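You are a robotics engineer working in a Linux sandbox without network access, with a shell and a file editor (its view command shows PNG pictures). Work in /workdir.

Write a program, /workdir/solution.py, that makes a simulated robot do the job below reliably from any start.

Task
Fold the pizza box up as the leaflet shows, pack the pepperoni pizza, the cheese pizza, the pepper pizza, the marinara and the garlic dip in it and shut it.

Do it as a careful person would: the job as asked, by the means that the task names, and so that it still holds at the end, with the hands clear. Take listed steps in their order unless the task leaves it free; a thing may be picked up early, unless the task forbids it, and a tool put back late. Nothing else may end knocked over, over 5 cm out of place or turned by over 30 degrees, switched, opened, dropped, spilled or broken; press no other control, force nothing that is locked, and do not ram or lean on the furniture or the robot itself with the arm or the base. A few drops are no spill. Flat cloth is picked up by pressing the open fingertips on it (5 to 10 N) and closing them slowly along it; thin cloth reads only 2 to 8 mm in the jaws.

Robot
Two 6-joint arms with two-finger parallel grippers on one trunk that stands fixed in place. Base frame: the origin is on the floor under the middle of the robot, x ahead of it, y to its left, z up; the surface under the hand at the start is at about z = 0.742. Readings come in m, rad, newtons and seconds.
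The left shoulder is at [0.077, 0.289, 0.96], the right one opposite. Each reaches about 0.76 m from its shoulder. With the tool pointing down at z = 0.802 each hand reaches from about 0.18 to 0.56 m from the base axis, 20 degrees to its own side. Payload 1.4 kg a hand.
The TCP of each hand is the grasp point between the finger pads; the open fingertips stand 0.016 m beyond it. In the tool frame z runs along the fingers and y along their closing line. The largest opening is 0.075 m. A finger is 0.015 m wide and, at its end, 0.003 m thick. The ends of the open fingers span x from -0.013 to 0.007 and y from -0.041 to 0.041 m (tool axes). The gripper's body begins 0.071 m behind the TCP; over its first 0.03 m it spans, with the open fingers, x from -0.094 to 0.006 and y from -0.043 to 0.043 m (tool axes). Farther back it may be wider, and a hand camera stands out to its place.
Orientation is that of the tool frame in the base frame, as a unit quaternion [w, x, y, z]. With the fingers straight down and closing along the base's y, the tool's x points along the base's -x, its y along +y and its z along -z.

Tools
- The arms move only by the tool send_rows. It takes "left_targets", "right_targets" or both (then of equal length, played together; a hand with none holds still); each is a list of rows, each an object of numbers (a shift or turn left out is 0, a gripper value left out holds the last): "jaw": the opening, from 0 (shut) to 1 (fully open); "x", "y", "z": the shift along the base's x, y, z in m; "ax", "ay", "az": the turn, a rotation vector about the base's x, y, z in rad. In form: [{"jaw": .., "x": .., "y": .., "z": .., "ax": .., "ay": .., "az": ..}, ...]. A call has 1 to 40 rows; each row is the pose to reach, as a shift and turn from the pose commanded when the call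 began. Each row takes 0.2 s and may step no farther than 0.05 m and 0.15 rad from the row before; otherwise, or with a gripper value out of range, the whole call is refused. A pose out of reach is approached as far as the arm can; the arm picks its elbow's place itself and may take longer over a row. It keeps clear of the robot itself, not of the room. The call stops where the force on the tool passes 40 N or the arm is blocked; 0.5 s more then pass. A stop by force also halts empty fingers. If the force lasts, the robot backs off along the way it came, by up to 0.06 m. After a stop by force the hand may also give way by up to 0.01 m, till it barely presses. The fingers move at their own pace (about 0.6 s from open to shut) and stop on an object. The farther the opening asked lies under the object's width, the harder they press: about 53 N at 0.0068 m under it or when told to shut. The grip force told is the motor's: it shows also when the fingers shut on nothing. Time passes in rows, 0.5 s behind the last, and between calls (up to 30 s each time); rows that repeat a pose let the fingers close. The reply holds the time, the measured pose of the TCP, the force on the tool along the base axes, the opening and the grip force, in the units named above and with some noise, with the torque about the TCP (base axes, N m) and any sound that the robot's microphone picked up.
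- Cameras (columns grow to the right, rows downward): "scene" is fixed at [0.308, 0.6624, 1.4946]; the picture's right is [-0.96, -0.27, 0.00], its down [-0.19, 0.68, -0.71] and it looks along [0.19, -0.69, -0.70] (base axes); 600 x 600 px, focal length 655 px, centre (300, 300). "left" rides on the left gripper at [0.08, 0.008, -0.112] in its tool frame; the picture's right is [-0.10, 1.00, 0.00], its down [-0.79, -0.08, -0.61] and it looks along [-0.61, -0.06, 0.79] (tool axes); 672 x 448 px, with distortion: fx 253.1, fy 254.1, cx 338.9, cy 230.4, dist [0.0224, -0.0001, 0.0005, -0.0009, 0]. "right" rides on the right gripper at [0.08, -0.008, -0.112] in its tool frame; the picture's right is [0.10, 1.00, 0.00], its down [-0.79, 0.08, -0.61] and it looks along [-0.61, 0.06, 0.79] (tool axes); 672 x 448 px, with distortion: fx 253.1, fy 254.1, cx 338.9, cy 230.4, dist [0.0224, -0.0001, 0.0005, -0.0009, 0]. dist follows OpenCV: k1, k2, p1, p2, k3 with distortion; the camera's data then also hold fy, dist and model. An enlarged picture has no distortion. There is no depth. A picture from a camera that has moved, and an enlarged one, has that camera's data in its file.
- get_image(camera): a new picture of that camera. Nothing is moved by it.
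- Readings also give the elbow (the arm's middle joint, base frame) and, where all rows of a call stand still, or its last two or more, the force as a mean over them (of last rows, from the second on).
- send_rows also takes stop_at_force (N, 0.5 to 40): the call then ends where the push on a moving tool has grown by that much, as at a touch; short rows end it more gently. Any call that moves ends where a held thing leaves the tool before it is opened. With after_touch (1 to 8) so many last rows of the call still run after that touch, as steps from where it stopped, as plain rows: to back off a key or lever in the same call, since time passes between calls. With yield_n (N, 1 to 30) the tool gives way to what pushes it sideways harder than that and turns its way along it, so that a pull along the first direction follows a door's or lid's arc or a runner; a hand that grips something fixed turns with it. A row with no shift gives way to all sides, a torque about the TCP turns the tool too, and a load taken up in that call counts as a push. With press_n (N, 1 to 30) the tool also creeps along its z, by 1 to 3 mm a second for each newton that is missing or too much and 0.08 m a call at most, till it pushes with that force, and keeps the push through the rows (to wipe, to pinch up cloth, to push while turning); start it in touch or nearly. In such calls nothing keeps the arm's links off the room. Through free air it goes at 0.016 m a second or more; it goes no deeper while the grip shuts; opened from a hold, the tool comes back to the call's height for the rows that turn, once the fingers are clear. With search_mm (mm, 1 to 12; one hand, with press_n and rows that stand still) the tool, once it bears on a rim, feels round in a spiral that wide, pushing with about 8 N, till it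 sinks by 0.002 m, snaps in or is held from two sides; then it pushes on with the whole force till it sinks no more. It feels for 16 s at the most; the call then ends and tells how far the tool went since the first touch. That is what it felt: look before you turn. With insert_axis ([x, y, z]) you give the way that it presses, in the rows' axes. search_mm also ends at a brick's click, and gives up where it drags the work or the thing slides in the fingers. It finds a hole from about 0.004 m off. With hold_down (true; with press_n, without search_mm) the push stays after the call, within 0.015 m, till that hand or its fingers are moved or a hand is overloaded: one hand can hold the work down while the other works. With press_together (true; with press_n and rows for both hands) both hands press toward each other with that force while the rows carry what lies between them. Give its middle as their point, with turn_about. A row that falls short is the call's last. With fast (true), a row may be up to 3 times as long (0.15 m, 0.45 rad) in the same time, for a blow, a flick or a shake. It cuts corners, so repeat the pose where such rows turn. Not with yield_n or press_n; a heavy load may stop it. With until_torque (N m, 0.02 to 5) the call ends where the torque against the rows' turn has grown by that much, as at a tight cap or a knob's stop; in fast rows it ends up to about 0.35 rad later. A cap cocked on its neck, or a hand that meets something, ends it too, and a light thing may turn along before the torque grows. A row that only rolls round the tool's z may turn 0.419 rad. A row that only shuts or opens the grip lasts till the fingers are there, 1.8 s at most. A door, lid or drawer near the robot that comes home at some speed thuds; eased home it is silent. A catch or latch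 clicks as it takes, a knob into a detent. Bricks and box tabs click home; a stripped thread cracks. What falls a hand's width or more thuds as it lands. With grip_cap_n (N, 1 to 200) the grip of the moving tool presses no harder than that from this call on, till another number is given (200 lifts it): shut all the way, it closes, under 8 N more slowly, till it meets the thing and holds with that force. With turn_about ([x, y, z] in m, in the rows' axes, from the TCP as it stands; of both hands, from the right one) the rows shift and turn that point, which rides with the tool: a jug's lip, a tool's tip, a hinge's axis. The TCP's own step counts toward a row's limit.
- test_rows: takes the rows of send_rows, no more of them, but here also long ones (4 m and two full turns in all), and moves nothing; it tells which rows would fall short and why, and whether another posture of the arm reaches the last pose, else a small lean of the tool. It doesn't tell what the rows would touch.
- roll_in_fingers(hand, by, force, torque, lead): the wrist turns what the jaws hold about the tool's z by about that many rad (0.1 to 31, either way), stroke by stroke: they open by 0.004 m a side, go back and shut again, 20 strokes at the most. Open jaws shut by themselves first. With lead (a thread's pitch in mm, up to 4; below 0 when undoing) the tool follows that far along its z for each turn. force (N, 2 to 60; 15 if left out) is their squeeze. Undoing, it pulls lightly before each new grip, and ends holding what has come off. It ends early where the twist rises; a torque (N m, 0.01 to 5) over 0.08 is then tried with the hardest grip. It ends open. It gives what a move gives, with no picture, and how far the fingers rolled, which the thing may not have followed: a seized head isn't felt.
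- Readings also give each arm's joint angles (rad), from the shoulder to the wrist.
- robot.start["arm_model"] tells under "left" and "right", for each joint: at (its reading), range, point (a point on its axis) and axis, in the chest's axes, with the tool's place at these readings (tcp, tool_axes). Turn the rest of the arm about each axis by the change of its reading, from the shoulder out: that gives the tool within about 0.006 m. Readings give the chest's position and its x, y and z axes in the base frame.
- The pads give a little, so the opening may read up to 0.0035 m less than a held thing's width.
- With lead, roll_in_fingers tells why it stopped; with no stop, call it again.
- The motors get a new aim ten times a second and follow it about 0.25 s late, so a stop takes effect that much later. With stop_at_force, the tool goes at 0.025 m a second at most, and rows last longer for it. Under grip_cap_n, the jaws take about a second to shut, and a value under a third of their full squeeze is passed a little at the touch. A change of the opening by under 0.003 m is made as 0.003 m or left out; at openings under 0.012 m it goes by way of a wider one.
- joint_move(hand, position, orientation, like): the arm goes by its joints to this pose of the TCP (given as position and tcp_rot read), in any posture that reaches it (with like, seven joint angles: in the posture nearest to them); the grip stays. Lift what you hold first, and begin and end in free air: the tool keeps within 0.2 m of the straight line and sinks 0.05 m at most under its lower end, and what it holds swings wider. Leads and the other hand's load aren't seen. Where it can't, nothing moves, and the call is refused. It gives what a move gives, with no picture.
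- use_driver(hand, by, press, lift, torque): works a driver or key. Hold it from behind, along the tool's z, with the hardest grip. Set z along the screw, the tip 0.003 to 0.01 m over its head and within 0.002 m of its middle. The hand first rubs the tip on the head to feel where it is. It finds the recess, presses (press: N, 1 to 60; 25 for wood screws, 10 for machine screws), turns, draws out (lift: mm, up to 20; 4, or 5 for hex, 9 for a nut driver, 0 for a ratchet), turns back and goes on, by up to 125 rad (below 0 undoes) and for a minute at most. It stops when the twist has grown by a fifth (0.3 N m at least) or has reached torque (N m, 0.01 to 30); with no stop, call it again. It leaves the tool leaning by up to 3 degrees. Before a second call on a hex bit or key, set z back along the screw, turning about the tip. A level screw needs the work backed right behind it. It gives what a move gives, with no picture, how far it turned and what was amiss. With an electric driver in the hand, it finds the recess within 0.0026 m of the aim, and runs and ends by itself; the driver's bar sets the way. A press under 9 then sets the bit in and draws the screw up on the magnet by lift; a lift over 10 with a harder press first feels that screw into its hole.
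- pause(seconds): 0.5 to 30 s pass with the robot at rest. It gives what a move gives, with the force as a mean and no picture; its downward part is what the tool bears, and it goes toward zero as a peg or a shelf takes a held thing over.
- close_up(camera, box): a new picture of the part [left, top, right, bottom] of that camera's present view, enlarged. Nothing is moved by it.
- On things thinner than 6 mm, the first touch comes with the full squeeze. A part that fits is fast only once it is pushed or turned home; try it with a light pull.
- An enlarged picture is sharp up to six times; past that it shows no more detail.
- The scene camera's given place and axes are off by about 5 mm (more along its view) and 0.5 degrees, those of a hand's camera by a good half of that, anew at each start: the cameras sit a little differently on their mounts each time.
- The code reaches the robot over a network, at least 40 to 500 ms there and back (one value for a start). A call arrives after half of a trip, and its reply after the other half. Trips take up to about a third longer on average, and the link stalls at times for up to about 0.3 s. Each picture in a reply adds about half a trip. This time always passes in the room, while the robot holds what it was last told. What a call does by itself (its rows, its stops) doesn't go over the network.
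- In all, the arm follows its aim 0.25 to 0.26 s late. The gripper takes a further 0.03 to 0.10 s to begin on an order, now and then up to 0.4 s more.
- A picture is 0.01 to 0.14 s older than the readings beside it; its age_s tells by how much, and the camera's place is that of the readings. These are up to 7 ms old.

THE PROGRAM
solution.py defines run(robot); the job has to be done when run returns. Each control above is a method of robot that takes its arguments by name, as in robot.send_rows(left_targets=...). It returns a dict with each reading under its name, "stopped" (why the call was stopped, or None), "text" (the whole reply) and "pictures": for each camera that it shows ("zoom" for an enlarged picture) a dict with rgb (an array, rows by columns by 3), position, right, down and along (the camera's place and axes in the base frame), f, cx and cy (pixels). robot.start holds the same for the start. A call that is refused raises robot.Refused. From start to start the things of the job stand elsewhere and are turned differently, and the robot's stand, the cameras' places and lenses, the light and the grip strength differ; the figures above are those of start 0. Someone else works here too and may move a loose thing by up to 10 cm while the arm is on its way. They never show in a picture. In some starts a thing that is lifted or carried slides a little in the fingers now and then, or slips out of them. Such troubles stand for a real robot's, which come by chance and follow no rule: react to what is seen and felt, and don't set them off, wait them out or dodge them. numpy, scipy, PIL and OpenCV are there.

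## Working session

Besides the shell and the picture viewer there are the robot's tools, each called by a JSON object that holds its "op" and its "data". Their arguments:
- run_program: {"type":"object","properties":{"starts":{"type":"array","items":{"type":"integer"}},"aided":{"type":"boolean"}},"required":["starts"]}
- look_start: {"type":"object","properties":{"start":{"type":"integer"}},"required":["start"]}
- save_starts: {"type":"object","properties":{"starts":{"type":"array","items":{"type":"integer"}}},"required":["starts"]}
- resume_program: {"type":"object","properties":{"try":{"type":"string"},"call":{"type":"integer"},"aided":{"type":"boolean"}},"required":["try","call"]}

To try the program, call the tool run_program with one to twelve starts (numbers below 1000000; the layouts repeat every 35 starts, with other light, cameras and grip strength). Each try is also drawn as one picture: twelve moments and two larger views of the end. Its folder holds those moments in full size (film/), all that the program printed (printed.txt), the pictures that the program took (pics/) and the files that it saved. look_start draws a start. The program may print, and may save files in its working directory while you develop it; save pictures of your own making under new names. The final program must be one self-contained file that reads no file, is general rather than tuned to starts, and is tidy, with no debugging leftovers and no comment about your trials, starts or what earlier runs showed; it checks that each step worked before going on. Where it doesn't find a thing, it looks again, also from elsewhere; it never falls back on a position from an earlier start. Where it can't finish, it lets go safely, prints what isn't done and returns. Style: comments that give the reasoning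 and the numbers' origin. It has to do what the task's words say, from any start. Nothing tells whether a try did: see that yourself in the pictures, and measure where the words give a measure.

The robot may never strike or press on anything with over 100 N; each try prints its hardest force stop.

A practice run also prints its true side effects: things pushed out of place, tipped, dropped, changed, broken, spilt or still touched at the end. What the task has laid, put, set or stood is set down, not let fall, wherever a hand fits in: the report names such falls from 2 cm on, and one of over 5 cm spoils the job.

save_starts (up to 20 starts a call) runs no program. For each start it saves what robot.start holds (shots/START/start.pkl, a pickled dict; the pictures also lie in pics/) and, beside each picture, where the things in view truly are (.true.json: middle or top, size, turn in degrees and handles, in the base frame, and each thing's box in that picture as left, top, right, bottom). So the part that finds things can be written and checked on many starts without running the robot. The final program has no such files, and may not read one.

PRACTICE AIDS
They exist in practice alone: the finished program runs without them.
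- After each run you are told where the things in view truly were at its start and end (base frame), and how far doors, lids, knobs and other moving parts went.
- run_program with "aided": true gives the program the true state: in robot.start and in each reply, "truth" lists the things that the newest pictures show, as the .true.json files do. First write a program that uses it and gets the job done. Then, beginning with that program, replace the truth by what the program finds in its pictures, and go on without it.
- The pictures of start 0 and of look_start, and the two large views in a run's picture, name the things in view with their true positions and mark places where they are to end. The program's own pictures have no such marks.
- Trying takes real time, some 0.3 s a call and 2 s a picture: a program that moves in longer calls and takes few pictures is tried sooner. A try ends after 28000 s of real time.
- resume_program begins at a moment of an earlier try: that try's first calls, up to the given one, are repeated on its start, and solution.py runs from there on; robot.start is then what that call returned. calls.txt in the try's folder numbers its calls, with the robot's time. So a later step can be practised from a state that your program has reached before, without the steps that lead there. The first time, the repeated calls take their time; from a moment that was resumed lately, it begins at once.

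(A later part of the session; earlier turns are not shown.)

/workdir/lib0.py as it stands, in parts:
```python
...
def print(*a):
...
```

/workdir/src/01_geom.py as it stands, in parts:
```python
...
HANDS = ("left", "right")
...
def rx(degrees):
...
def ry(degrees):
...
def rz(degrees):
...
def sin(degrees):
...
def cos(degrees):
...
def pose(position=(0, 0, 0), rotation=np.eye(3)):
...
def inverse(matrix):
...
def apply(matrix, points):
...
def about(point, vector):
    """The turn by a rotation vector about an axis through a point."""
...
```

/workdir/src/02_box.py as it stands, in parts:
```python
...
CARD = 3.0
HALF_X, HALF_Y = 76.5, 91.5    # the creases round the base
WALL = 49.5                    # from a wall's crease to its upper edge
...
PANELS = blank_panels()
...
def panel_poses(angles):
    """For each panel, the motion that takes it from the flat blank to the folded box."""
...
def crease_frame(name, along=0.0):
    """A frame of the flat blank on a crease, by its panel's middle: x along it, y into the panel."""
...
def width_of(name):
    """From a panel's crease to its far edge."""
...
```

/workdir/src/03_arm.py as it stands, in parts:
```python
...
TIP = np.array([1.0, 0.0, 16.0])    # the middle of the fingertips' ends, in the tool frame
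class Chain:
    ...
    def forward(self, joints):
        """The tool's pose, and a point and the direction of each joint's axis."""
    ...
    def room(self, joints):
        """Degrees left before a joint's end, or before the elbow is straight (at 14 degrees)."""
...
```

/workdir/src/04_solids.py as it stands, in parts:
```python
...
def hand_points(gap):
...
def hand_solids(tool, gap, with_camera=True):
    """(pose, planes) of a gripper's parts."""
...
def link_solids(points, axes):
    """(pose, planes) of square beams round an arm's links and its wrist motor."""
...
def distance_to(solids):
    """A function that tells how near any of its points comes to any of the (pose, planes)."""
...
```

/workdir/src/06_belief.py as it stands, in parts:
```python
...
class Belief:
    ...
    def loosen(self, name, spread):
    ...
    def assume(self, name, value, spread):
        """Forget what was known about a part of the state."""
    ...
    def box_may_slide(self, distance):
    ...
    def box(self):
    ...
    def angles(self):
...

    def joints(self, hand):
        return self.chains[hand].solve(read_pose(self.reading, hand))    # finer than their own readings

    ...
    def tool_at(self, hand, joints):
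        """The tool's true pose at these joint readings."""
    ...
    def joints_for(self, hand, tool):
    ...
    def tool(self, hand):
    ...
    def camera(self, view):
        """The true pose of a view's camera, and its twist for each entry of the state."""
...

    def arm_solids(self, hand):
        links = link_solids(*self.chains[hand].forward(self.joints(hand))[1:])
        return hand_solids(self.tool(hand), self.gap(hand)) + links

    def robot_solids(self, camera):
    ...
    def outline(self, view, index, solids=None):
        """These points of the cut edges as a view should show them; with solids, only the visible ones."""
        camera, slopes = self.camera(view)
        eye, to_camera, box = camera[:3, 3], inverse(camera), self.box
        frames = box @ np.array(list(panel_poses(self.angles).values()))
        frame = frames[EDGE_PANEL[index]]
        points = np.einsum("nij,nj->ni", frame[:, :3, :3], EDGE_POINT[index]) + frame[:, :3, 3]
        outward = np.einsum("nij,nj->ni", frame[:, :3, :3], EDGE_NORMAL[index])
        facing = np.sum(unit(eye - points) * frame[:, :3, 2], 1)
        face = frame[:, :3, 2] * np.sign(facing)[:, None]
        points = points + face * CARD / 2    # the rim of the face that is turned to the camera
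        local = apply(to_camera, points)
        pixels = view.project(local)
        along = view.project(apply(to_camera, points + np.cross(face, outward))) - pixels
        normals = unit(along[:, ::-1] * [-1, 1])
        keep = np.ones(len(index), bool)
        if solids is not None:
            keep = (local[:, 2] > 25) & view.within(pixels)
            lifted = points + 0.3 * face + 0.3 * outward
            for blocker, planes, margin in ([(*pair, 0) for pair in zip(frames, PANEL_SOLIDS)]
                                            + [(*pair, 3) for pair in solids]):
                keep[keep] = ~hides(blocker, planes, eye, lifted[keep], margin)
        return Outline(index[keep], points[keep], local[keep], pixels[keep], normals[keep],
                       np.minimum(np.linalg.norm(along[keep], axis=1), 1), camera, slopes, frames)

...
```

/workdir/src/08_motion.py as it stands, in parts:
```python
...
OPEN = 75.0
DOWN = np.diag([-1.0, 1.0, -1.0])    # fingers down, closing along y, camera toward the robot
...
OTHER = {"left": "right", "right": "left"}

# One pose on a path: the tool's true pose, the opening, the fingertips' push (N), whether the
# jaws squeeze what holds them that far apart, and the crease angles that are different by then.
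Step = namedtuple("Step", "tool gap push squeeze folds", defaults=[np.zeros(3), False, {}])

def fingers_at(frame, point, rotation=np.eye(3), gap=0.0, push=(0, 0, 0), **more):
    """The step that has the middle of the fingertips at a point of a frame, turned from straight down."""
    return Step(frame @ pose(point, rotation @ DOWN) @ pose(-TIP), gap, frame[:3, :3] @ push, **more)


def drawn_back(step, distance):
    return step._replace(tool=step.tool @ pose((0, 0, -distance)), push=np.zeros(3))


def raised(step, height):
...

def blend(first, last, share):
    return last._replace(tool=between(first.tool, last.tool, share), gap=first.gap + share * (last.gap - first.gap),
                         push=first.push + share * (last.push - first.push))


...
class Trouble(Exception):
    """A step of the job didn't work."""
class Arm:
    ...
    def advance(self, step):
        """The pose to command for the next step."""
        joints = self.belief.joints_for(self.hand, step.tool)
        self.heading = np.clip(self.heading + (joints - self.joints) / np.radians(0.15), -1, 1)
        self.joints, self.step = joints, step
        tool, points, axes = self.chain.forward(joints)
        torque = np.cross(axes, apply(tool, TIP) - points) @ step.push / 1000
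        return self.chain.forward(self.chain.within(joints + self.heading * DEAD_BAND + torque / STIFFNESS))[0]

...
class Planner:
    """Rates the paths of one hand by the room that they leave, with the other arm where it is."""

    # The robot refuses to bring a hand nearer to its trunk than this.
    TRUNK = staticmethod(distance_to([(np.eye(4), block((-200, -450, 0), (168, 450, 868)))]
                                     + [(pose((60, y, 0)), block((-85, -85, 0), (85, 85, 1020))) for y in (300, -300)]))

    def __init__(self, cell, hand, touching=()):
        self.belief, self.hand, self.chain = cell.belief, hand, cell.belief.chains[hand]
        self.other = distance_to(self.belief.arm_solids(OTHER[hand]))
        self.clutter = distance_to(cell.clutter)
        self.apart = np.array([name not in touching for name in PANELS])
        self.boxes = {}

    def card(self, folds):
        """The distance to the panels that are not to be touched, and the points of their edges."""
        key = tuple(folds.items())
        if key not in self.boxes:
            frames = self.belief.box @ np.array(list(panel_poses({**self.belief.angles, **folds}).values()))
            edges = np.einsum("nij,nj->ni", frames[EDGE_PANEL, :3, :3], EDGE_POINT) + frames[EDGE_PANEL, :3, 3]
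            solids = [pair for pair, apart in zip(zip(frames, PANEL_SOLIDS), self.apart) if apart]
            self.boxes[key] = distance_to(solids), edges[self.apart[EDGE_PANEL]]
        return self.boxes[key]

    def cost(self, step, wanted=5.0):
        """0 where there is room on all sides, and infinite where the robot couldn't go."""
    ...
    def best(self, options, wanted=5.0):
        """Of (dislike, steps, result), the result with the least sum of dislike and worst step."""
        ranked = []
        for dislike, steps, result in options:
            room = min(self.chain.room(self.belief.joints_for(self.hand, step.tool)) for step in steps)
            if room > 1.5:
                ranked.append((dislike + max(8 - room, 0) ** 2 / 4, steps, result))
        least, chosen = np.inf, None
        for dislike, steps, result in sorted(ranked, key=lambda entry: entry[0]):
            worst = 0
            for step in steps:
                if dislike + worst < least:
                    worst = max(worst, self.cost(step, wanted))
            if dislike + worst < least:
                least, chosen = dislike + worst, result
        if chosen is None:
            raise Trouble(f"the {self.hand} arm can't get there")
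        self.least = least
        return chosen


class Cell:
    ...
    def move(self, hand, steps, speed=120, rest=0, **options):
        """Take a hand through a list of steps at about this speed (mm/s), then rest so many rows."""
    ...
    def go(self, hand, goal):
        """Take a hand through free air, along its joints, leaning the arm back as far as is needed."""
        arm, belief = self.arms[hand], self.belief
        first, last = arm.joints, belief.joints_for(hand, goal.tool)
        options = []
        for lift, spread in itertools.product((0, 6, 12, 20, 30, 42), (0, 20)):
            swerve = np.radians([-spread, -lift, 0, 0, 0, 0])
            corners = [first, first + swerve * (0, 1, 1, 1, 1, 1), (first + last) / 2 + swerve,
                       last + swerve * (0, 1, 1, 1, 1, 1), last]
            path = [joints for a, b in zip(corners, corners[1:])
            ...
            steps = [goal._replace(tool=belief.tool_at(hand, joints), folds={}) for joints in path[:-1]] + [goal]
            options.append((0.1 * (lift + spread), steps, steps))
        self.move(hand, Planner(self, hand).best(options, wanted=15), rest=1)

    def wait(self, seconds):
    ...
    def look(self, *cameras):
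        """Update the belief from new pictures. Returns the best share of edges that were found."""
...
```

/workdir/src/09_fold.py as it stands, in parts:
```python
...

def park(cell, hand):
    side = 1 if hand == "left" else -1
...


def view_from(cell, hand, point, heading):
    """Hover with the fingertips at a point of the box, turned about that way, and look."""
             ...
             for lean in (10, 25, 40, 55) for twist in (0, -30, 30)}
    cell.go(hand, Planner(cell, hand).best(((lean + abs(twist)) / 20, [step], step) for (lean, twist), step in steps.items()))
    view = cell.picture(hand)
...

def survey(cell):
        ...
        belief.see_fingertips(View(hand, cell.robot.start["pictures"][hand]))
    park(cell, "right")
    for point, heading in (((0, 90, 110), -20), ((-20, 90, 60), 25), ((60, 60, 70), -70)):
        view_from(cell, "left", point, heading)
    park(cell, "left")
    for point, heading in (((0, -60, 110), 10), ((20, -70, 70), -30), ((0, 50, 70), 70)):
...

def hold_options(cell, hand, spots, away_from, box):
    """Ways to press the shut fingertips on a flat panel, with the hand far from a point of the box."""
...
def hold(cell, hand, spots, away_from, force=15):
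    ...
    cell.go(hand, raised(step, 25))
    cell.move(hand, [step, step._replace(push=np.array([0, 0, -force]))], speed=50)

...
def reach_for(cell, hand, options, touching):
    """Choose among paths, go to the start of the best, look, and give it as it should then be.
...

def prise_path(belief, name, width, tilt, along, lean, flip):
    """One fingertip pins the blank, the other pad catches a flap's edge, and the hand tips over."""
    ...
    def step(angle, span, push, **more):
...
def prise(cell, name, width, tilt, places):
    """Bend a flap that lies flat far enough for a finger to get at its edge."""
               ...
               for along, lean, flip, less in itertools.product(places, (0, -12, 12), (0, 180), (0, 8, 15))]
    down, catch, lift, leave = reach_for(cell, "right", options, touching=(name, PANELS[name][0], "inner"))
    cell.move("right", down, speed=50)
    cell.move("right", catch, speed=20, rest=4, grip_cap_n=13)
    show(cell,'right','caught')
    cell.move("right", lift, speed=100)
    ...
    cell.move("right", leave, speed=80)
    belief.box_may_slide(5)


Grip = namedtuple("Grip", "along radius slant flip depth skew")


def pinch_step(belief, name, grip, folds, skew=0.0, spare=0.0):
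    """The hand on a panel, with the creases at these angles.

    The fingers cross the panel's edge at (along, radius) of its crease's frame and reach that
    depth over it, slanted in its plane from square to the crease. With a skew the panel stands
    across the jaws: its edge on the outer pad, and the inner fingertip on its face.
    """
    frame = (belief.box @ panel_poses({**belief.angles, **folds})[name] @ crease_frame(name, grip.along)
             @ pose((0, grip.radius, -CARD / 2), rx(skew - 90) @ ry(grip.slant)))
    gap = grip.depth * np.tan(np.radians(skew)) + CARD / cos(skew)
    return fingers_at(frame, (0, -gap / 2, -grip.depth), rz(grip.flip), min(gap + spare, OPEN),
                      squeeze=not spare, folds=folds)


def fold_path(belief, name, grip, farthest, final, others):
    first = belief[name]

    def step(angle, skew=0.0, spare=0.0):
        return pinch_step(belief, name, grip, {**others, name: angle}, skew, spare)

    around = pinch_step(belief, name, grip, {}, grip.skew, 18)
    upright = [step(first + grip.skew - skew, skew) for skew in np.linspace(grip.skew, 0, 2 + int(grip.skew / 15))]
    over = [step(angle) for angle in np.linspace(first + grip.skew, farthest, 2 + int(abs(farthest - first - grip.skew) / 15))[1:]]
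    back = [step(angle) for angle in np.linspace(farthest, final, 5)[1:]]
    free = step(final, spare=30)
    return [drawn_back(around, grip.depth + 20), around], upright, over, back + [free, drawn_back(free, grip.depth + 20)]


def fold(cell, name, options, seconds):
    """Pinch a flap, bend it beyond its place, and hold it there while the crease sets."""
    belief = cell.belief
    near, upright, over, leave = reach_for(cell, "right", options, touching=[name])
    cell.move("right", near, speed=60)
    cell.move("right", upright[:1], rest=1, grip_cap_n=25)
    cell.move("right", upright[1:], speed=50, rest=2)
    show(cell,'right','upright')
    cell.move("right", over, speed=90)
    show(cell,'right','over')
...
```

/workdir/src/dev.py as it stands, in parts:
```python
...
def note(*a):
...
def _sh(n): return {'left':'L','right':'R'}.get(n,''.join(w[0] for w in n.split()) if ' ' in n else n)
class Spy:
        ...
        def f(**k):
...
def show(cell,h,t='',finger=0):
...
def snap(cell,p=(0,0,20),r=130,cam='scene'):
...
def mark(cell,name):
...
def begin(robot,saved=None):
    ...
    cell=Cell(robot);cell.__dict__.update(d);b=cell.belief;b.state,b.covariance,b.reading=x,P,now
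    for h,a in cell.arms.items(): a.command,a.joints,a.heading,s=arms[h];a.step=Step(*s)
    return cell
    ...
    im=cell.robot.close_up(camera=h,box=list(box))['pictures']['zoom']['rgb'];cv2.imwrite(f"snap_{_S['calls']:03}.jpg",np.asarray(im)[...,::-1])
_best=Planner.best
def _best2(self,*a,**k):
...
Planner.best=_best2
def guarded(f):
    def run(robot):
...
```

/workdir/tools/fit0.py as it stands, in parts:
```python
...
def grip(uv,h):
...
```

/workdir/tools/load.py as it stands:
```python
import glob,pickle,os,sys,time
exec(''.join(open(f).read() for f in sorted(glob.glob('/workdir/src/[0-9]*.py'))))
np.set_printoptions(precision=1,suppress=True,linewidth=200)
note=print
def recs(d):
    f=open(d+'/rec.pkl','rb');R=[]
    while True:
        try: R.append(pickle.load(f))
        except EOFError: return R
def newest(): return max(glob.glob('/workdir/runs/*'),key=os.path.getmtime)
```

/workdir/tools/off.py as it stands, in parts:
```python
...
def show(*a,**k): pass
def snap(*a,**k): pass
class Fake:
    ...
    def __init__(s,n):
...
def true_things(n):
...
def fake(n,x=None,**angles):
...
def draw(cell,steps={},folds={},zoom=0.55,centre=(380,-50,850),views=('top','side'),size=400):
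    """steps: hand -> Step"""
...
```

View /workdir/v/m.png

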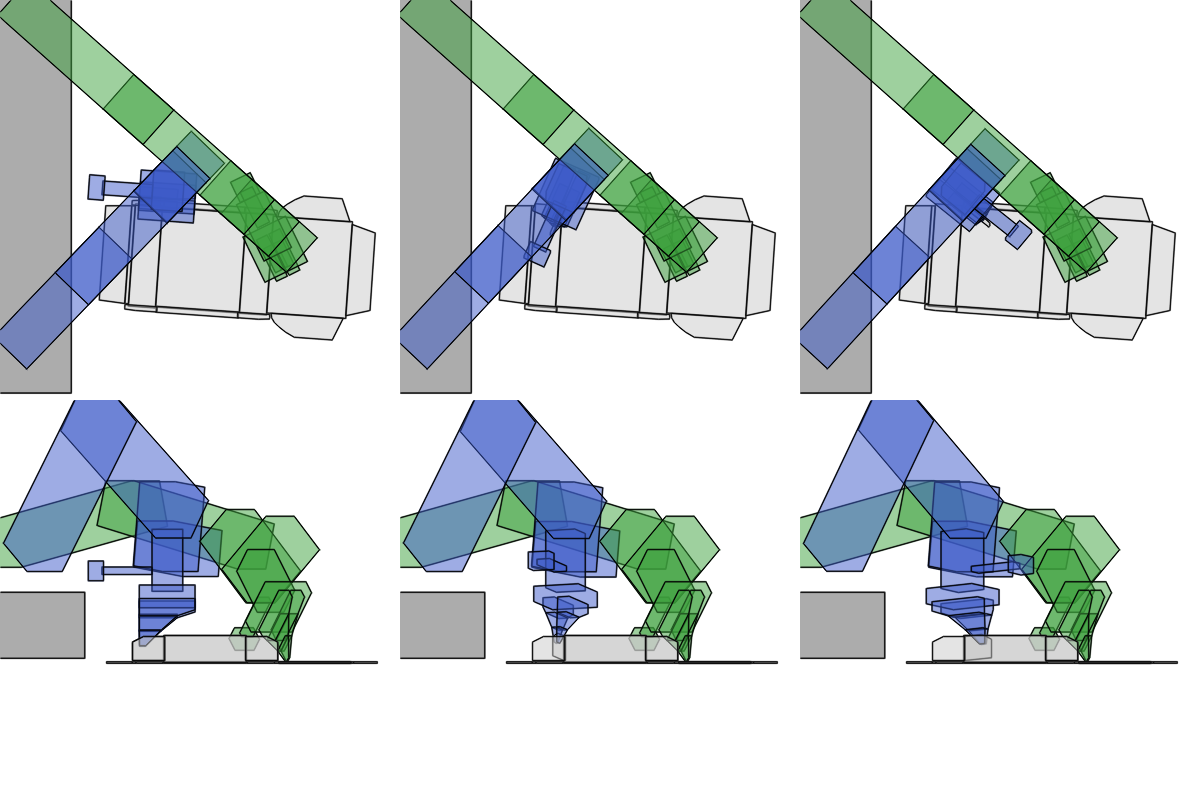

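```bash
cd /workdir && cat > /tmp/t2.py <<'EOF'
exec(open('/workdir/tools/off.py').read())
for n in range(20):
    t=true_things(n)['pizza box'];print(n,np.array(t['centre'][:2])*1000,t['yaw']+90,end=' | ')
print()
cell=fake(10,left=83,right=83);b=cell.belief
park(cell,'left');park(cell,'right')
def arm_points(hand,step):
    j=b.joints_for(hand,step.tool);_,_,e,w,m,_=b.chains[hand].forward(j)[1]
    return apply(step.tool,hand_points(step.gap)[::3]),np.r_[np.linspace(e,w,6),[m]]
spots=[(x,y) for x in (-165,-105,100,160,250) for y in (-75,0,75)]+[(220,115),(220,-115),(0,0),(300,60)]
for x in (330,390):
  for y,yaw in ((-210,-12),(-210,12),(-120,0),(-30,-12),(-30,12)):
    b.state[b.part['box'][[0,1,5]]]=x,y,yaw;cell.lane=b.box
    H={}
    for h in HANDS:
        P=Planner(cell,h,[n for n in PANELS if n not in('left','right') and 'ear' not in n]);P.other=lambda p:1e3
        H[h]=[(s,arm_points(h,s)) for d,ss,s in hold_options(cell,h,spots,(0,0,0),b.box) if b.chains[h].room(b.joints_for(h,s.tool))>4 and P.cost(s)<5]
    line=f'{x} {y} {yaw}: '
    for name in ('left front ear','right front ear','left back ear','right back ear'):
        up = np.sign(crease_frame(name)[1, 0] * crease_frame(name)[1, 3]);line+=' '+name[0]+name.split()[1][0]+':'
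        for h in HANDS:
            best=None
            for less in (0,15,30,45,60):
              for slant,flip in itertools.product((0,-15,15),(0,180)):
                g=Grip(up*22,40,up*90+slant,flip,17,0)
                S=[pinch_step(b,name,g,{name:a}) for a in np.linspace(0,145-less,5)]
                if min(b.chains[h].room(b.joints_for(h,s.tool)) for s in S)<1.5: continue
                D=distance_to([q for s in S for q in hand_solids(s.tool,30)+link_solids(*b.chains[h].forward(b.joints_for(h,s.tool))[1:])])
                c=max([(min(D(p)-15,D(l)-60),tuple(apply(inverse(b.box)@s.tool,TIP)[:2].round().astype(int).tolist())) for s,(p,l) in H[OTHER[h]][::7]])
                if best is None or c>best[0]: best=(c,less)
              if best: break
            if best: line+=f' {h[0].upper()}-{best[1]} {best[0][0]:.0f}{best[0][1]}'
    print(line,flush=True)
EOF
time python3 /tmp/t2.py
```

```text
0 [ 313. -191.] -6.0 | 1 [ 388. -152.] -3.0 | 2 [ 453. -175.] 3.0 | 3 [ 332. -103.] 1.0 | 4 [ 402. -183.] 3.0 | 5 [ 381. -106.] 13.0 | 6 [ 375. -102.] -7.0 | 7 [ 356. -136.] -15.0 | 8 [ 366. -204.] -10.0 | 9 [425. -95.] -7.0 | 10 [ 381. -158.] -4.0 | 11 [408. -94.] -6.0 | 12 [350. -38.] -7.0 | 13 [ 344. -100.] -10.0 | 14 [ 374. -145.] 14.0 | 15 [ 465. -183.] 3.0 | 16 [ 324. -105.] -3.0 | 17 [345. -76.] 4.0 | 18 [ 407. -207.] -3.0 | 19 [456. -32.] 6.0 | 
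330 -210 -12:  lf: R-0 -53(-105, 75) rf: R-30 5(160, 0) lb: R-60 24(-105, 75) rb: R-15 15(-105, 75)
330 -210 12:  lf: L-0 41(160, -75) R-0 43(220, 115) rf: R-0 113(160, 75) lb: L-0 15(220, -115) R-45 -4(-105, -75) rb: R-30 31(160, 75)
330 -120 0:  lf: L-0 32(160, 0) R-0 6(220, 115) rf: R-45 86(300, 60) lb: L-0 24(220, -115) rb: R-0 0(300, 60)
330 -30 -12:  lf: L-60 128(250, -75) R-0 -36(160, 75) rf: L-0 7(250, -75) R-0 42(220, 115) lb: L-0 50(250, -75) rb: R-0 9(300, 60)
330 -30 12:  lf: L-0 51(160, -75) R-0 55(220, 115) rf: L-0 -42(220, -115) R-45 145(220, 115) lb: L-0 30(220, -115) rb: R-15 81(220, 115)
390 -210 -12:  lf: R-0 -46(0, 0) rf: R-45 28(-165, 75) lb: rb: R-15 37(-165, 75)
390 -210 12:  lf: L-0 19(-165, -75) R-0 -3(160, 75) rf: R-15 113(160, 75) lb: R-45 15(-165, -75) rb: R-45 66(160, 75)
390 -120 0:  lf: L-45 -10(160, -75) R-0 -8(160, 75) rf: R-45 92(160, 75) lb: L-0 12(160, -75) rb: R-15 33(-165, 0)
390 -30 -12:  lf: L-60 99(250, 0) R-0 -39(-105, 75) rf: L-0 -7(220, -115) R-0 32(220, 115) lb: L-15 33(250, 0) rb: R-0 32(-165, 75)
390 -30 12:  lf: L-0 16(160, -75) R-0 6(160, 75) rf: R-45 93(220, 115) lb: L-0 53(-105, -75) rb: R-30 51(160, 75)
real	0m18.435s
user	0m18.570s
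sys	0m0.056s
```

```bash
cd /workdir && python3 - <<'EOF'
import re
p='src/08_motion.py';s=open(p).read()
s=s.replace('''# One pose on a path: the tool's true pose, the opening, the fingertips' push (N), whether the
# jaws squeeze what holds them that far apart, and the crease angles that are different by then.
Step = namedtuple("Step", "tool gap push squeeze folds", defaults=[np.zeros(3), False, {}])''','''# One pose on a path: the tool's true pose, the opening, the fingertips' push (N) and twist (N m),
# whether the jaws squeeze what holds them that far apart, and the crease angles that differ by then.
NO_PUSH = np.zeros(6)
Step = namedtuple("Step", "tool gap push squeeze folds", defaults=[NO_PUSH, False, {}])''')
s=s.replace("gap, frame[:3, :3] @ push, **more)","gap, np.r_[frame[:3, :3] @ push, 0, 0, 0], **more)")
s=s.replace("push=np.zeros(3)","push=NO_PUSH")
s=s.replace("torque = np.cross(axes, apply(tool, TIP) - points) @ step.push / 1000","torque = np.cross(axes, apply(tool, TIP) - points) @ step.push[:3] / 1000 + axes @ step.push[3:]")
s=s.replace('''def blend(''','''def bearing_on(step, point, force):
    """The step with a push and twist that amount to this force at a point of what is held."""
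    return step._replace(push=np.r_[force, np.cross(point - apply(step.tool, TIP), force) / 1000])


def blend(''')
open(p,'w').write(s)
p='src/09_fold.py';s=open(p).read()
s=s.replace("push=np.array([0, 0, -force])","push=np.array([0, 0, -force, 0, 0, 0])")
open(p,'w').write(s)
p='src/dev.py';s=open(p).read()
s=s.replace("a.step=Step(*s)","a.step=Step(*s);a.step=a.step._replace(push=np.r_[a.step.push,0,0,0][:6])")
open(p,'w').write(s)
EOF
cp runs/019_start10/mark_sides.pkl m.pkl
cat > exp.py <<'EOF'
def ear(cell,name,flip,far,F,depth=25):
    b=cell.belief;wall=PANELS[name][0];h='right'
    up = np.sign(crease_frame(name)[1, 0] * crease_frame(name)[1, 3])
    make=partial(fold_path,b,name,Grip(up*22,40,up*90,flip,depth,0),far,70,{})
    near,upright,over,leave=reach_for(cell,h,[(0,make)],[name])
    P=apply(b.box@crease_frame(wall),(0,0,0))
    cell.move(h,near,speed=60);show(cell,h,'near')
    cell.move(h,upright[:1],rest=3,grip_cap_n=45)
    for s in upright[:1]+over[1::2]+over[-1:]:
        cell.move(h,[bearing_on(s,P,np.array([0,0,-F]))],speed=90);show(cell,h,'ear %.0f'%s.folds[name])
    snap(cell);cell.wait(20)
    cell.move(h,leave,speed=90);b.box_may_slide(6);b.assume(name,70,20);b.loosen(wall,4);cell.look(h);snap(cell)
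@guarded
def run(robot):
    cell=begin(robot,'/workdir/m.pkl');b=cell.belief
    ear(cell,'left front ear',0,130,8)
    ear(cell,'right front ear',180,105,5)
    mark(cell,'ears')
EOF
./mk
```

```text
(no output)
```

{"op": "resume_program", "data": {"try": "019_start10", "call": 48, "aided": true}}

```text
start 10: the program ran to its end; ended at 248 s after 31 calls; force stops 0; side effects: none; picture: runs/020_start10/film.png
truly, at the start (base frame, m): pizza box middle [0.381, -0.158, 0.737], turned -94.0 degrees; pepperoni pizza middle [0.582, 0.08, 0.753], turned -96.0 degrees; pizza box inside top [0.383, -0.158, 0.738], turned -94.0 degrees; cheese pizza middle [0.509, 0.088, 0.753], turned -94.0 degrees; pepper pizza middle [0.435, 0.096, 0.753], turned -97.0 degrees; marinara middle [0.368, 0.144, 0.754], turned -96.0 degrees; garlic dip middle [0.359, 0.065, 0.754], turned -96.0 degrees; orange t-shirt middle [0.399, 0.347, 0.762], its own corners (two of the hem, then the upper outer ends) [[0.416, 0.289, 0.741], [0.373, 0.32, 0.737], [0.434, 0.352, 0.736], [0.254, 0.362, 0.742]], the middle of its top edge [0.366, 0.391, 0.737], 20% lying open; pizza box left front ear middle [0.286, -0.036, 0.737], turned to -0.0 degrees (shut 90.0, open 0.0); pizza box wall top middle [0.252, -0.15, 0.737], turned to -0.0 degrees (shut 90.0, open 0.0); pizza box front wall middle [0.28, -0.152, 0.737], turned to -0.0 degrees (shut 90.0, open 0.0); pizza box inner wall middle [0.225, -0.148, 0.737], turned to 0.0 degrees (shut 90.0, open 0.0); wooden serving board middle [0.468, 0.093, 0.739], turned -96.0 degrees; pizza box left side middle [0.388, -0.042, 0.737], turned to 0.0 degrees (shut 90.0, open 0.0); pizza box right front ear middle [0.271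, -0.268, 0.737], turned to -0.0 degrees (shut 90.0, open 0.0); yo-yo middle [0.592, 0.209, 0.751], turned -96.0 degrees
truly, at the end (base frame, m): pizza box middle [0.385, -0.155, 0.737], turned -96.0 degrees; pepperoni pizza middle [0.582, 0.08, 0.753], turned -96.0 degrees; pizza box inside top [0.387, -0.155, 0.738], turned -96.0 degrees; cheese pizza middle [0.509, 0.088, 0.753], turned -94.0 degrees; pepper pizza middle [0.435, 0.096, 0.753], turned -97.0 degrees; marinara middle [0.368, 0.144, 0.754], turned -96.0 degrees; garlic dip middle [0.359, 0.065, 0.754], turned -96.0 degrees; pizza box right front ear middle [0.292, -0.216, 0.765], turned to 61.3 degrees (shut 90.0, open 0.0); pizza box front wall middle [0.285, -0.145, 0.737], turned to 0.1 degrees (shut 90.0, open 0.0); pizza box right side middle [0.376, -0.25, 0.761], turned to 80.0 degrees (shut 90.0, open 0.0); pizza box wall top middle [0.257, -0.142, 0.737], turned to -0.0 degrees (shut 90.0, open 0.0); pizza box inner wall middle [0.23, -0.139, 0.737], turned to -0.0 degrees (shut 90.0, open 0.0); pizza box left front ear middle [0.311, -0.079, 0.766], turned to 73.3 degrees (shut 90.0, open 0.0); orange t-shirt middle [0.399, 0.347, 0.762], its own corners (two of the hem, then the upper outer ends) [[0.416, 0.289, 0.741], [0.373, 0.32, 0.737], [0.434, 0.352, 0.736], [0.254, 0.362, 0.742]], the middle of its top edge [0.366, 0.391, 0.737], 20% lying open; pizza box left side middle [0.395, -0.06, 0.761], turned to 80.6 degrees (shut 90.0, open 0.0); pizza box right back ear middle [0.476, -0.261, 0.761], turned to -1.3 degrees (shut 90.0, open 0.0)
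truly, parts that move: pizza box left front ear turns from 90 (shut) to 0 (open) degrees: -0 at the start, -2.9 to 128.4 on the way, 73.3 at the end; pizza box wall top turns from 90 (shut) to 0 (open) degrees: -0 at the start, -0 to -0 on the way, -0 at the end; pizza box front wall turns from 90 (shut) to 0 (open) degrees: -0 at the start, -0 to 0.3 on the way, 0.1 at the end; pizza box inner wall turns from 90 (shut) to 0 (open) degrees: 0 at the start, 0 to 0 on the way, -0 at the end; pizza box left side turns from 90 (shut) to 0 (open) degrees: 0 at the start, 0 to 136.6 on the way, 80.6 at the end; pizza box right front ear turns from 90 (shut) to 0 (open) degrees: -0 at the start, -1.3 to 104.3 on the way, 61.3 at the end; pizza box right side turns from 90 (shut) to 0 (open) degrees: 0 at the start, -0.1 to 135.3 on the way, 80 at the end; pizza box right back ear turns from 90 (shut) to 0 (open) degrees: 0 at the start, -1.3 to 0.1 on the way, -1.3 at the end
```

```bash
cd /workdir && ./last 4 0.5 'snap*'
```

```text
runs/020_start10
  plan right cost 15.6 in 0.0s {}
chose fold_path ('left front ear', Grip(along=np.float64(22.0), radius=40, slant=np.float64(90.0), flip=0, depth=25, skew=0), 130, 70, {})
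  look 050_right q=0.83 E [ 384.  -149.2  736.4   -3.7] L=80 R=79 T L=81 R=81 box=(384 -153 737 y-4 t0)
#51 near r tip [-113.    94.7   22.3] err [ 0.5 -0.6 -0.1] F [-1.7 -0.1  0.8] gap 21.5/0 
#53 ear -0 r tip [-114.5   92.8   20. ] err [-1.  -2.5 -2.4] F [1.  0.1 9.9] gap 2.2/44 T L=80 R=80
#54 ear 29 r tip [-111.    74.7   23.5] err [-2.4 -1.5 -2.2] F [2.  0.5 6.8] gap 2.2/44 T L=81 lfe=29
#55 ear 58 r tip [-97.2  60.2  26. ] err [-2.3 -1.7 -2.1] F [1.8 1.  7.2] gap 2.2/44 T lfe=57
#56 ear 87 r tip [-77.2  53.4  26.8] err [-1.4 -2.5 -2.3] F [ 2.6 -0.4  7.2] gap 2.2/45 T L=82 lfe=86
#57 ear 116 r tip [-56.7  57.4  26. ] err [-0.5 -2.3 -2.4] F [1.  1.  6.6] gap 2.2/44 T lfe=115
#58 ear 130 r tip [-49.1  62.2  25. ] err [-1.3 -2.8 -2.5] F [1.1 0.5 7.7] gap 2.2/45 T lfe=128
  snap 59 
  look 062_right q=0.89 E [ 382.9 -146.1  736.7   -3.9] L=80 lfe=74 R=79 T L=81 lfe=73 R=80 box=(383 -150 737 y-4 t0)
  snap 63 
chose fold_path ('right front ear', Grip(along=np.float64(-22.0), radius=40, slant=np.float64(-90.0), flip=180, depth=25, skew=0), 105, 70, {})
  look 065_right q=0.90 E [ 383.4 -146.8  737.4   -4.3] L=80 lfe=74 R=80 T lfe=73 R=80 box=(383 -150 737 y-4 t0)
#66 near r tip [-115.3  -96.5   21.9] err [-1.8 -1.  -0.5] F [-0.8 -0.4  0.3] gap 20.6/0 
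#68 ear -0 r tip [-117.9  -96.3   21.1] err [-4.4 -0.8 -1.3] F [ 2.7 -0.3  6.9] gap 2.1/53 T box=(382 -151 737 y-4 t0)
#69 ear 26 r tip [-113.3  -79.5   24.2] err [-3.9 -1.4 -1.3] F [2.6 0.3 4. ] gap 2.1/52 T rfe=26 box=(383 -152 737 y-4 t0)
#70 ear 52 r tip [-102.1  -65.2   26.4] err [-4.2 -0.9 -1.6] F [ 0.9 -0.1  5.5] gap 2.1/53 T rfe=51 box=(383 -153 737 y-5 t0)
#71 ear 79 r tip [-85.  -56.9  27.8] err [-3.7 -0.  -1.5] F [1.  1.1 3.1] gap 2.1/53 T rfe=78 box=(383 -154 737 y-5 t0)
#72 ear 105 r tip [-66.8 -57.6  27.4] err [-3.7 -0.1 -1.7] F [2.4 0.  1.4] gap 2.1/53 T rfe=104 box=(382 -155 737 y-5 t0)
#73 ear 105 r tip [-66.8 -57.7  27.4] err [-3.7 -0.2 -1.7] F [ 2.4 -0.6  3.2] gap 2.1/53 
  snap 74 
  look 077_right q=0.86 E [ 386.1 -151.7  737.5   -5.8] L=80 lfe=74 R=79 rfe=68 T L=81 lfe=73 R=80 rfe=61 box=(385 -155 737 y-6 t0)
  snap 78 
MARK ears call 79 t 247.90
0
```

View /workdir/v/m.png

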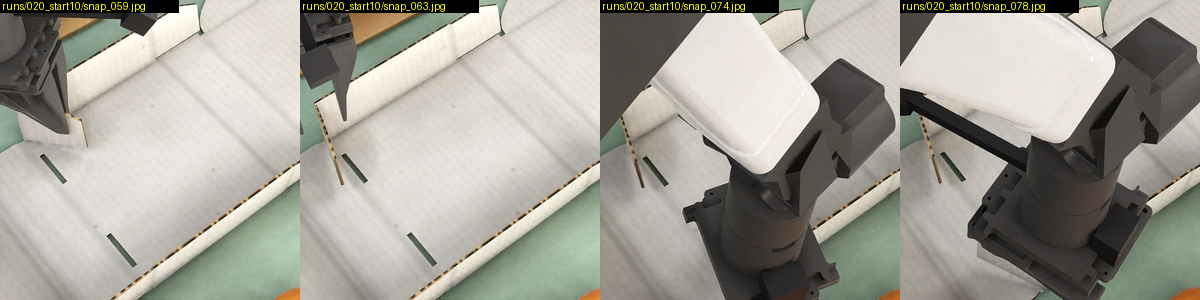

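```bash
cd /workdir
python3 - <<'EOF'
p='/workdir/src/06_belief.py';s=open(p).read()
s=s.replace('''    def joints(self, hand):''','''    def panels(self, changes):
        """Each panel's pose, were some crease angles or the box's pose different."""
        box = changes.get("box", self.box)
        return {name: box @ frame for name, frame in panel_poses({**self.angles, **changes}).items()}

    def joints(self, hand):''')
s=s.replace('''    def arm_solids(self, hand):
        links = link_solids(*self.chains[hand].forward(self.joints(hand))[1:])
        return hand_solids(self.tool(hand), self.gap(hand)) + links
''','''    def arm_solids(self, hand, joints=None):
        joints = self.joints(hand) if joints is None else joints
        links = link_solids(*self.chains[hand].forward(joints)[1:])
        return hand_solids(self.tool_at(hand, joints), self.gap(hand)) + links
''')
s=s.replace('''        eye, to_camera, box = camera[:3, 3], inverse(camera), self.box
        frames = box @ np.array(list(panel_poses(self.angles).values()))
''','''        eye, to_camera = camera[:3, 3], inverse(camera)
        frames = np.array(list(self.panels({}).values()))
''')
open(p,'w').write(s)
p='/workdir/src/08_motion.py';s=open(p).read()
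s=s.replace('''    """Rates the paths of one hand by the room that they leave, with the other arm where it is."""''','''    """Rates the paths of one hand by the room that they leave."""''')
s=s.replace('''    def __init__(self, cell, hand, touching=()):''','''    def __init__(self, cell, hand, touching=(), other_joints=None):''')
s=s.replace("self.belief.arm_solids(OTHER[hand]))","self.belief.arm_solids(OTHER[hand], other_joints))")
s=s.replace('''        key = tuple(folds.items())
        if key not in self.boxes:
            frames = self.belief.box @ np.array(list(panel_poses({**self.belief.angles, **folds}).values()))
''','''        key = tuple((name, np.asarray(value).tobytes()) for name, value in folds.items())
        if key not in self.boxes:
            frames = np.array(list(self.belief.panels(folds).values()))
''')
s=s.replace('''        """Of (dislike, steps, result), the result with the least sum of dislike and worst step."""''','''        """Of (dislike, steps, result), the least sum of dislike and worst step, and its result."""''')
s=s.replace('''        if chosen is None:
            raise Trouble(f"the {self.hand} arm can't get there")
        self.least = least
        return chosen
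''','''        return least, chosen
''')
s=s.replace('''        self.move(hand, Planner(self, hand).best(options, wanted=15), rest=1)
''','''        _, steps = Planner(self, hand).best(options, wanted=15)
        if steps is None:
            raise Trouble(f"the {hand} arm finds no way")
        self.move(hand, steps, rest=1)

    def parking(self, hand):
        side = 1 if hand == "left" else -1
        return fingers_at(np.eye(4), (330, side * 380, self.TABLE_GUESS + 170), ry(-15), gap=40)

    def park(self, hand):
        goal = self.parking(hand)
        if np.linalg.norm(self.belief.tool(hand)[:3, 3] - goal.tool[:3, 3]) > 40:
            self.go(hand, goal)

    def choose(self, options, touching=(), hands=HANDS):
        """The best hand and path, the other hand being parked.

        The options are (dislike, function that makes a path's parts from the present belief).
        """
        options = [(dislike, [step for part in make() for step in part], make) for dislike, make in options]
        found = []
        for hand in hands:
            parked = self.belief.joints_for(OTHER[hand], self.parking(OTHER[hand]).tool)
            found.append((*Planner(self, hand, touching, parked).best(options), hand))
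        cost, make, hand = min(found, key=lambda entry: entry[0])
        if make is None:
            raise Trouble("no arm can get there")
        note('chose',hand,f'{cost:.1f}',make.func.__name__,brief(make.args[1:]))
        return hand, make

    def reach_for(self, options, touching=(), hands=HANDS):
        """Go to the start of the best path and look. Gives the hand, and the path as it should then be."""
        hand, make = self.choose(options, touching, hands)
        self.park(OTHER[hand])
        self.go(hand, make()[0][0])
        self.belief.box_may_slide(3)
        self.look(hand)
        return hand, make()
''')
open(p,'w').write(s)
p='/workdir/src/dev.py';s=open(p).read()
a=s.index('_best=Planner.best');b=s.index('def guarded')
s=s[:a]+'''def brief(a):
    if isinstance(a,dict): return '{'+' '.join(f'{_sh(k)}:{brief(v)}' for k,v in a.items())+'}'
    if isinstance(a,(tuple,list)): return '('+' '.join(map(brief,a))+')'
    if isinstance(a,np.ndarray): return brief(list(a[:3,3] if a.ndim>1 else a))
    return f'{a:.0f}' if isinstance(a,(float,np.floating)) else str(a)[:30]
'''+s[b:]
open(p,'w').write(s)
p='/workdir/tools/off.py';s=open(p).read()
s=s.replace("def snap(","_d=open('/workdir/src/dev.py').read();exec(_d[_d.index('def brief'):_d.index('def guarded')]);_sh=str\ndef snap(",1)
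open(p,'w').write(s)

p='/workdir/src/09_fold.py';s=open(p).read()
a=s.index('def park(');b=s.index('def view_from')
s=s[:a]+s[b:]
s=s.replace('park(cell, "right")','cell.park("right")').replace('park(cell, "left")','cell.park("left")')
s=s.replace("for (lean, twist), step in steps.items()))","for (lean, twist), step in steps.items())[1])")
a=s.index('def hold_options');b=s.index('def prise_path')
open('/workdir/tools/old_hold.py','w').write(s[a:b])
s=s[:a]+s[b:]
s=s.replace('''    down, catch, lift, leave = reach_for(cell, "right", options, touching=(name, PANELS[name][0], "inner"))''','''    hand, (down, catch, lift, leave) = cell.reach_for(options, touching=(name, PANELS[name][0]))''')
s=s.replace('''    near, upright, over, leave = reach_for(cell, "right", options, touching=[name])''','''    hand, (near, upright, over, leave) = cell.reach_for(options, touching=[name])''')
a=s.index('def prise_path')
s=s[:a]+s[a:].replace('cell.move("right"','cell.move(hand').replace("show(cell,'right'","show(cell,hand")
s=s.replace('''    belief.box_may_slide(5)

''','''    belief.box_may_slide(5)
    belief.assume(name, 20, 10)
    cell.look(hand)

''')
a=s.index('Grip = ')
s=s[:a]+'''Grip = namedtuple("Grip", "along radius slant flip depth skew")


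def pinch_step(belief, name, grip, folds, skew=0.0, spare=0.0):
    """The hand on a panel, with the creases at these angles.

    The fingers cross the panel's edge at (along, radius) of its crease's frame and reach that
    depth over it, slanted in its plane from square to the crease. With a skew the panel stands
    across the jaws: its edge on the outer pad, and the inner fingertip on its face.
    """
    frame = (belief.panels(folds)[name] @ crease_frame(name, grip.along)
             @ pose((0, grip.radius, -CARD / 2), rx(skew - 90) @ ry(grip.slant)))
    gap = grip.depth * cos(grip.slant) * np.tan(np.radians(skew)) + CARD / cos(skew)
    return fingers_at(frame, (0, -gap / 2, -grip.depth), rz(grip.flip), min(gap + spare, OPEN),
                      squeeze=not spare, folds=folds)


def spaced(first, last, spacing=15):
    return np.linspace(first, last, 2 + int(abs(last - first) / spacing))


def fold_path(belief, name, grip, farthest, others, weight_at=None):
    first, final = belief[name], 0.64 * farthest - 3

    def step(angle, skew=0.0):
        step = pinch_step(belief, name, grip, {**others, name: angle}, skew)
        return step if weight_at is None else bearing_on(step, apply(belief.box, weight_at), (0, 0, -8))

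    around = pinch_step(belief, name, grip, {}, grip.skew, 18)
    shut = pinch_step(belief, name, grip, {}, grip.skew)
    upright = [step(first + grip.skew - skew, skew) for skew in spaced(grip.skew, 0)[1:]]
    over = [step(angle) for angle in spaced(first + grip.skew, farthest)[1:]]
    back = [step(angle) for angle in spaced(farthest, final)[1:]]
    free = pinch_step(belief, name, grip, {name: final}, spare=30)
    return ([drawn_back(around, grip.depth + 20), around], [shut] + upright, over,
            back + [raised(back[-1], 0), free, drawn_back(free, grip.depth + 20)])


def fold(cell, name, options, enough, grip_force=25):
    """Pinch a flap and bend it beyond its place. If it went far enough, hold it while the crease sets."""
    belief = cell.belief
    hand, (near, upright, over, leave) = cell.reach_for(options, touching=[name])
    cell.move(hand, near, speed=60)
    cell.move(hand, upright[:1], rest=2, grip_cap_n=grip_force)
    cell.move(hand, upright[1:], speed=50, rest=2)
    cell.move(hand, over, speed=90)
    show(cell,hand,'over')
    if over[-1].folds[name] >= enough:
        cell.wait(30)
    cell.move(hand, leave, speed=90)
    belief.box_may_slide(6)
    belief.assume(name, leave[-1].folds[name], 12)
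    if name.endswith("ear"):
        belief.loosen(PANELS[name][0], 2)
    cell.look(hand)


def fold_flap(cell, name, farthest, places):
    belief = cell.belief
    prise(cell, name, width_of(name), 40, places)
    depth = np.clip(width_of(name) * sin(belief[name]) - 2, 10, 20)
    options = [(abs(along) / 30 + abs(slant) / 8 + abs(lean) / 8,
                partial(fold_path, belief, name, Grip(along, width_of(name), slant, flip, depth, max(0, 90 - lean - belief[name])), farthest, {}))
               for along, slant, flip, lean in itertools.product(places, (0, -15, 15, -28, 28), (0, 180), (0, 8))]
    fold(cell, name, options, 0)


def fold_ear(cell, name):
    belief = cell.belief
    wall = PANELS[name][0]
    up = np.sign(crease_frame(name)[1, 0] * crease_frame(name)[1, 3])    # the way along the crease to the top edge
    for _ in range(3):
        if belief[name] > 68:
            return
        options = [(abs(slant) / 8 + less / 3,
                    partial(fold_path, belief, name, Grip(up * 22, 40, up * 90 + slant, flip, 23, 0), 138 - less,
                            {wall: min(belief[wall], 85)}, crease_frame(wall)[:3, 3]))
                   for slant, flip, less in itertools.product((0, -15, 15), (0, 180), (0, 10, 25, 45, 60))]
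        fold(cell, name, options, 125, grip_force=45)


def carry_path(belief, wall, grip, stages):
    """Hold the box by a wall and take it through these poses and crease angles."""
    around = pinch_step(belief, wall, grip, {}, spare=20)
    held = [pinch_step(belief, wall, grip, stage) for stage in [{}, *stages]]
    free = pinch_step(belief, wall, grip, stages[-1], spare=20)
    return [drawn_back(around, grip.depth + 20), around], held, [free, drawn_back(free, grip.depth + 20)]
'''
open(p,'w').write(s)
EOF
cat > src/10_front.py <<'EOF'


def tipped(box, crease, angle):
    """The box's pose when it is tipped over one of the base's creases."""
    frame = crease_frame(crease)
    return box @ about(frame[:3, 3], -np.radians(angle) * frame[:3, 0])


def tip_path(belief, wall, grip, crease, farthest):
    first, final = belief[crease], 0.64 * farthest - 13
    stages = [{"box": tipped(belief.box, crease, angle), crease: max(angle, first)} for angle in spaced(0, farthest)[1:]]
    stages += [{"box": tipped(belief.box, crease, angle), crease: max(angle, final)} for angle in spaced(farthest, 0)[1:]]
    return carry_path(belief, wall, grip, stages)


def tip_box(cell, crease, farthest):
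    """Tip the box by a side wall, so that the table bends the panels beyond a crease."""
    belief = cell.belief
    options = [(abs(along) / 30 + abs(slant) / 15 + less / 3,
                partial(tip_path, belief, wall, Grip(along, WALL, slant, flip, 28, 0), crease, farthest - less))
               for wall, along, slant, flip, less in itertools.product(HANDS, (0, -35, 35), (0, -15, 15, -30, 30), (0, 180), (0, 10, 20))]
    hand, (near, held, leave) = cell.reach_for(options, touching=HANDS)
    cell.move(hand, near, speed=60)
    cell.move(hand, held[:1], rest=2, grip_cap_n=50)
    n=len(held)//2+1
    cell.move(hand, held[1:n], speed=80);show(cell,hand,'tipped');snap(cell,r=250)
    cell.move(hand, held[n:] + leave, speed=80)
    belief.box_may_slide(8)
    belief.assume(crease, leave[-1].folds[crease], 10)
    cell.look(hand)


def roll_angles(total):
    """The front wall rises first; then the two creases on its top share the rest."""
    return {"front": min(total, 90), "top": max(total - 90, 0) / 2, "inner": max(total - 90, 0) / 2}


def roll_path(belief, grip, farthest):
    first = belief["front"]
    middle = apply(belief.box, (-HALF_X, 0, 0))

    def pinch(total, skew=0.0, spare=0.0):
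        return pinch_step(belief, "inner", grip, roll_angles(total), skew, spare)

    def press(total, finger, lean, gap, force=4.0, **more):
        """One fingertip (-1 the robot's side, 1 the lid's) on the inner wall's outer face."""
        panel = panel_poses({**belief.angles, **roll_angles(total)})["inner"]
        point = apply(panel, contact) - finger * ry(lean) @ (gap / 2, 0, 0)
        return fingers_at(belief.box, point, ry(lean) @ upright, gap, force * panel[:3, 2], folds=roll_angles(total), **more)

    standing = inverse(belief.box) @ pinch(90).tool
    upright = standing[:3, :3] @ DOWN
    contact = apply(inverse(panel_poses({**belief.angles, **roll_angles(90)})["inner"]) @ standing, TIP) * (1, 1, 0) - (0, 0, CARD / 2)

    def span(total):
        return apply(panel_poses({**belief.angles, **roll_angles(total)})["inner"], contact)[0] + HALF_X + CARD / 2

    around = pinch(first, grip.skew, 18)
    near = [drawn_back(around, grip.depth + 20), around]
    rise = [pinch(first + grip.skew - skew, skew) for skew in spaced(grip.skew, 0)]
    over = [bearing_on(step, apply(step.tool, TIP), (0, 0, -4)) for step in map(pinch, spaced(first + grip.skew, farthest)[1:])]
    swap = [press(farthest, -1, farthest - 90, 10), press(farthest + 10, -1, 35, 35), press(175, -1, -12, 35),
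            press(178, -1, -10, 2), press(180, 1, 8, 2), press(180, 1, 8, span(180) + 12), press(195, 1, 0, span(195) + 12)]
    down = [press(total, 1, 0, span(total) + 2) for total in (200, 215, 230, 245)]
    shut = [press(270, 1, 0, span(270), 0, squeeze=True)]
    free = shut[0]._replace(gap=35, squeeze=False)
    return near, rise, over, swap, down, shut, [free, drawn_back(free, 55)]


def roll_front(cell):
    belief = cell.belief
    options = [(abs(along) / 15 + abs(slant) / 10 + less / 2,
                partial(roll_path, belief, Grip(along, width_of("inner"), slant, flip, 16 / cos(slant), 90 - belief["front"]), 150 - less))
               for along, slant, flip, less in itertools.product((0, -15, 15), (0, -15, 15, -25, 25, -35, 35), (0, 180), (0, 10, 20))]
    hand, (near, rise, over, swap, down, shut, leave) = cell.reach_for(options, touching=("inner", "top", "front"))
    cell.move(hand, near, speed=60);show(cell,hand,'near')
    cell.move(hand, rise[:1], rest=2, grip_cap_n=25)
    cell.move(hand, rise[1:], speed=50, rest=2);show(cell,hand,'risen');snap(cell,(-60,0,50))
    cell.move(hand, over, speed=80);show(cell,hand,'over');snap(cell,(-60,0,50))
    for i,s in enumerate(swap+down):
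        cell.move(hand, [s], speed=60);show(cell,hand,'step %d'%i)
        if i in(2,5,7,10): snap(cell,(-60,0,50))
    cell.move(hand, shut, speed=30, rest=4, grip_cap_n=45);show(cell,hand,'shut');snap(cell,(-60,0,50))
    cell.move(hand, leave, speed=60);snap(cell,(-60,0,50))
EOF
cat > /tmp/t3.py <<'EOF'
exec(open('/workdir/tools/off.py').read())
cell=fake(10,left=81,right=81,left_front_ear=74,right_front_ear=61);b=cell.belief
cell.park('right');cell.park('left')
for f,a in((fold_ear,'right front ear'),(fold_ear,'right back ear'),(fold_ear,'left back ear')):
    t=time.time()
    try: f(cell,a)
    except Trouble as e: print(e)
    print(time.time()-t)
t=time.time();tip_box(cell,'front',70);print(time.time()-t)
t=time.time();roll_front(cell);print(time.time()-t)
EOF
python3 /tmp/t3.py
```

```text
chose right 0.0 fold_path (right front ear (-22 40 -90 0 23 0) 138 {right:81} (0 -92 0))
0.2963864803314209
chose right 3.3 fold_path (right back ear (22 40 90 180 23 0) 128 {right:81} (0 -92 0))
0.37194061279296875
chose right 22.9 fold_path (left back ear (-22 40 -105 0 23 0) 78 {left:81} (0 92 0))
chose right 2.7 fold_path (left back ear (-22 40 -75 180 23 0) 138 {left:81} (0 92 0))
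0.6874401569366455
chose left 7.0 tip_path (left (35 50 -15 0 28 0) front 60)
1.5605595111846924
chose right 17.4 roll_path ((0 47 -15 0 17 65) 130)
2.075709104537964
```

```bash
cd /workdir && cp runs/020_start10/mark_ears.pkl m.pkl && cat > exp.py <<'EOF'
@guarded
def run(robot):
    cell=begin(robot,'/workdir/m.pkl');b=cell.belief
    b.assume('right front ear',61,3)
    for n in('right front ear','right back ear','left back ear'): fold_ear(cell,n)
    mark(cell,'ears')
    tip_box(cell,'front',70);mark(cell,'tip')
    roll_front(cell);mark(cell,'roll')
EOF
./mk
```

```text
(no output)
```

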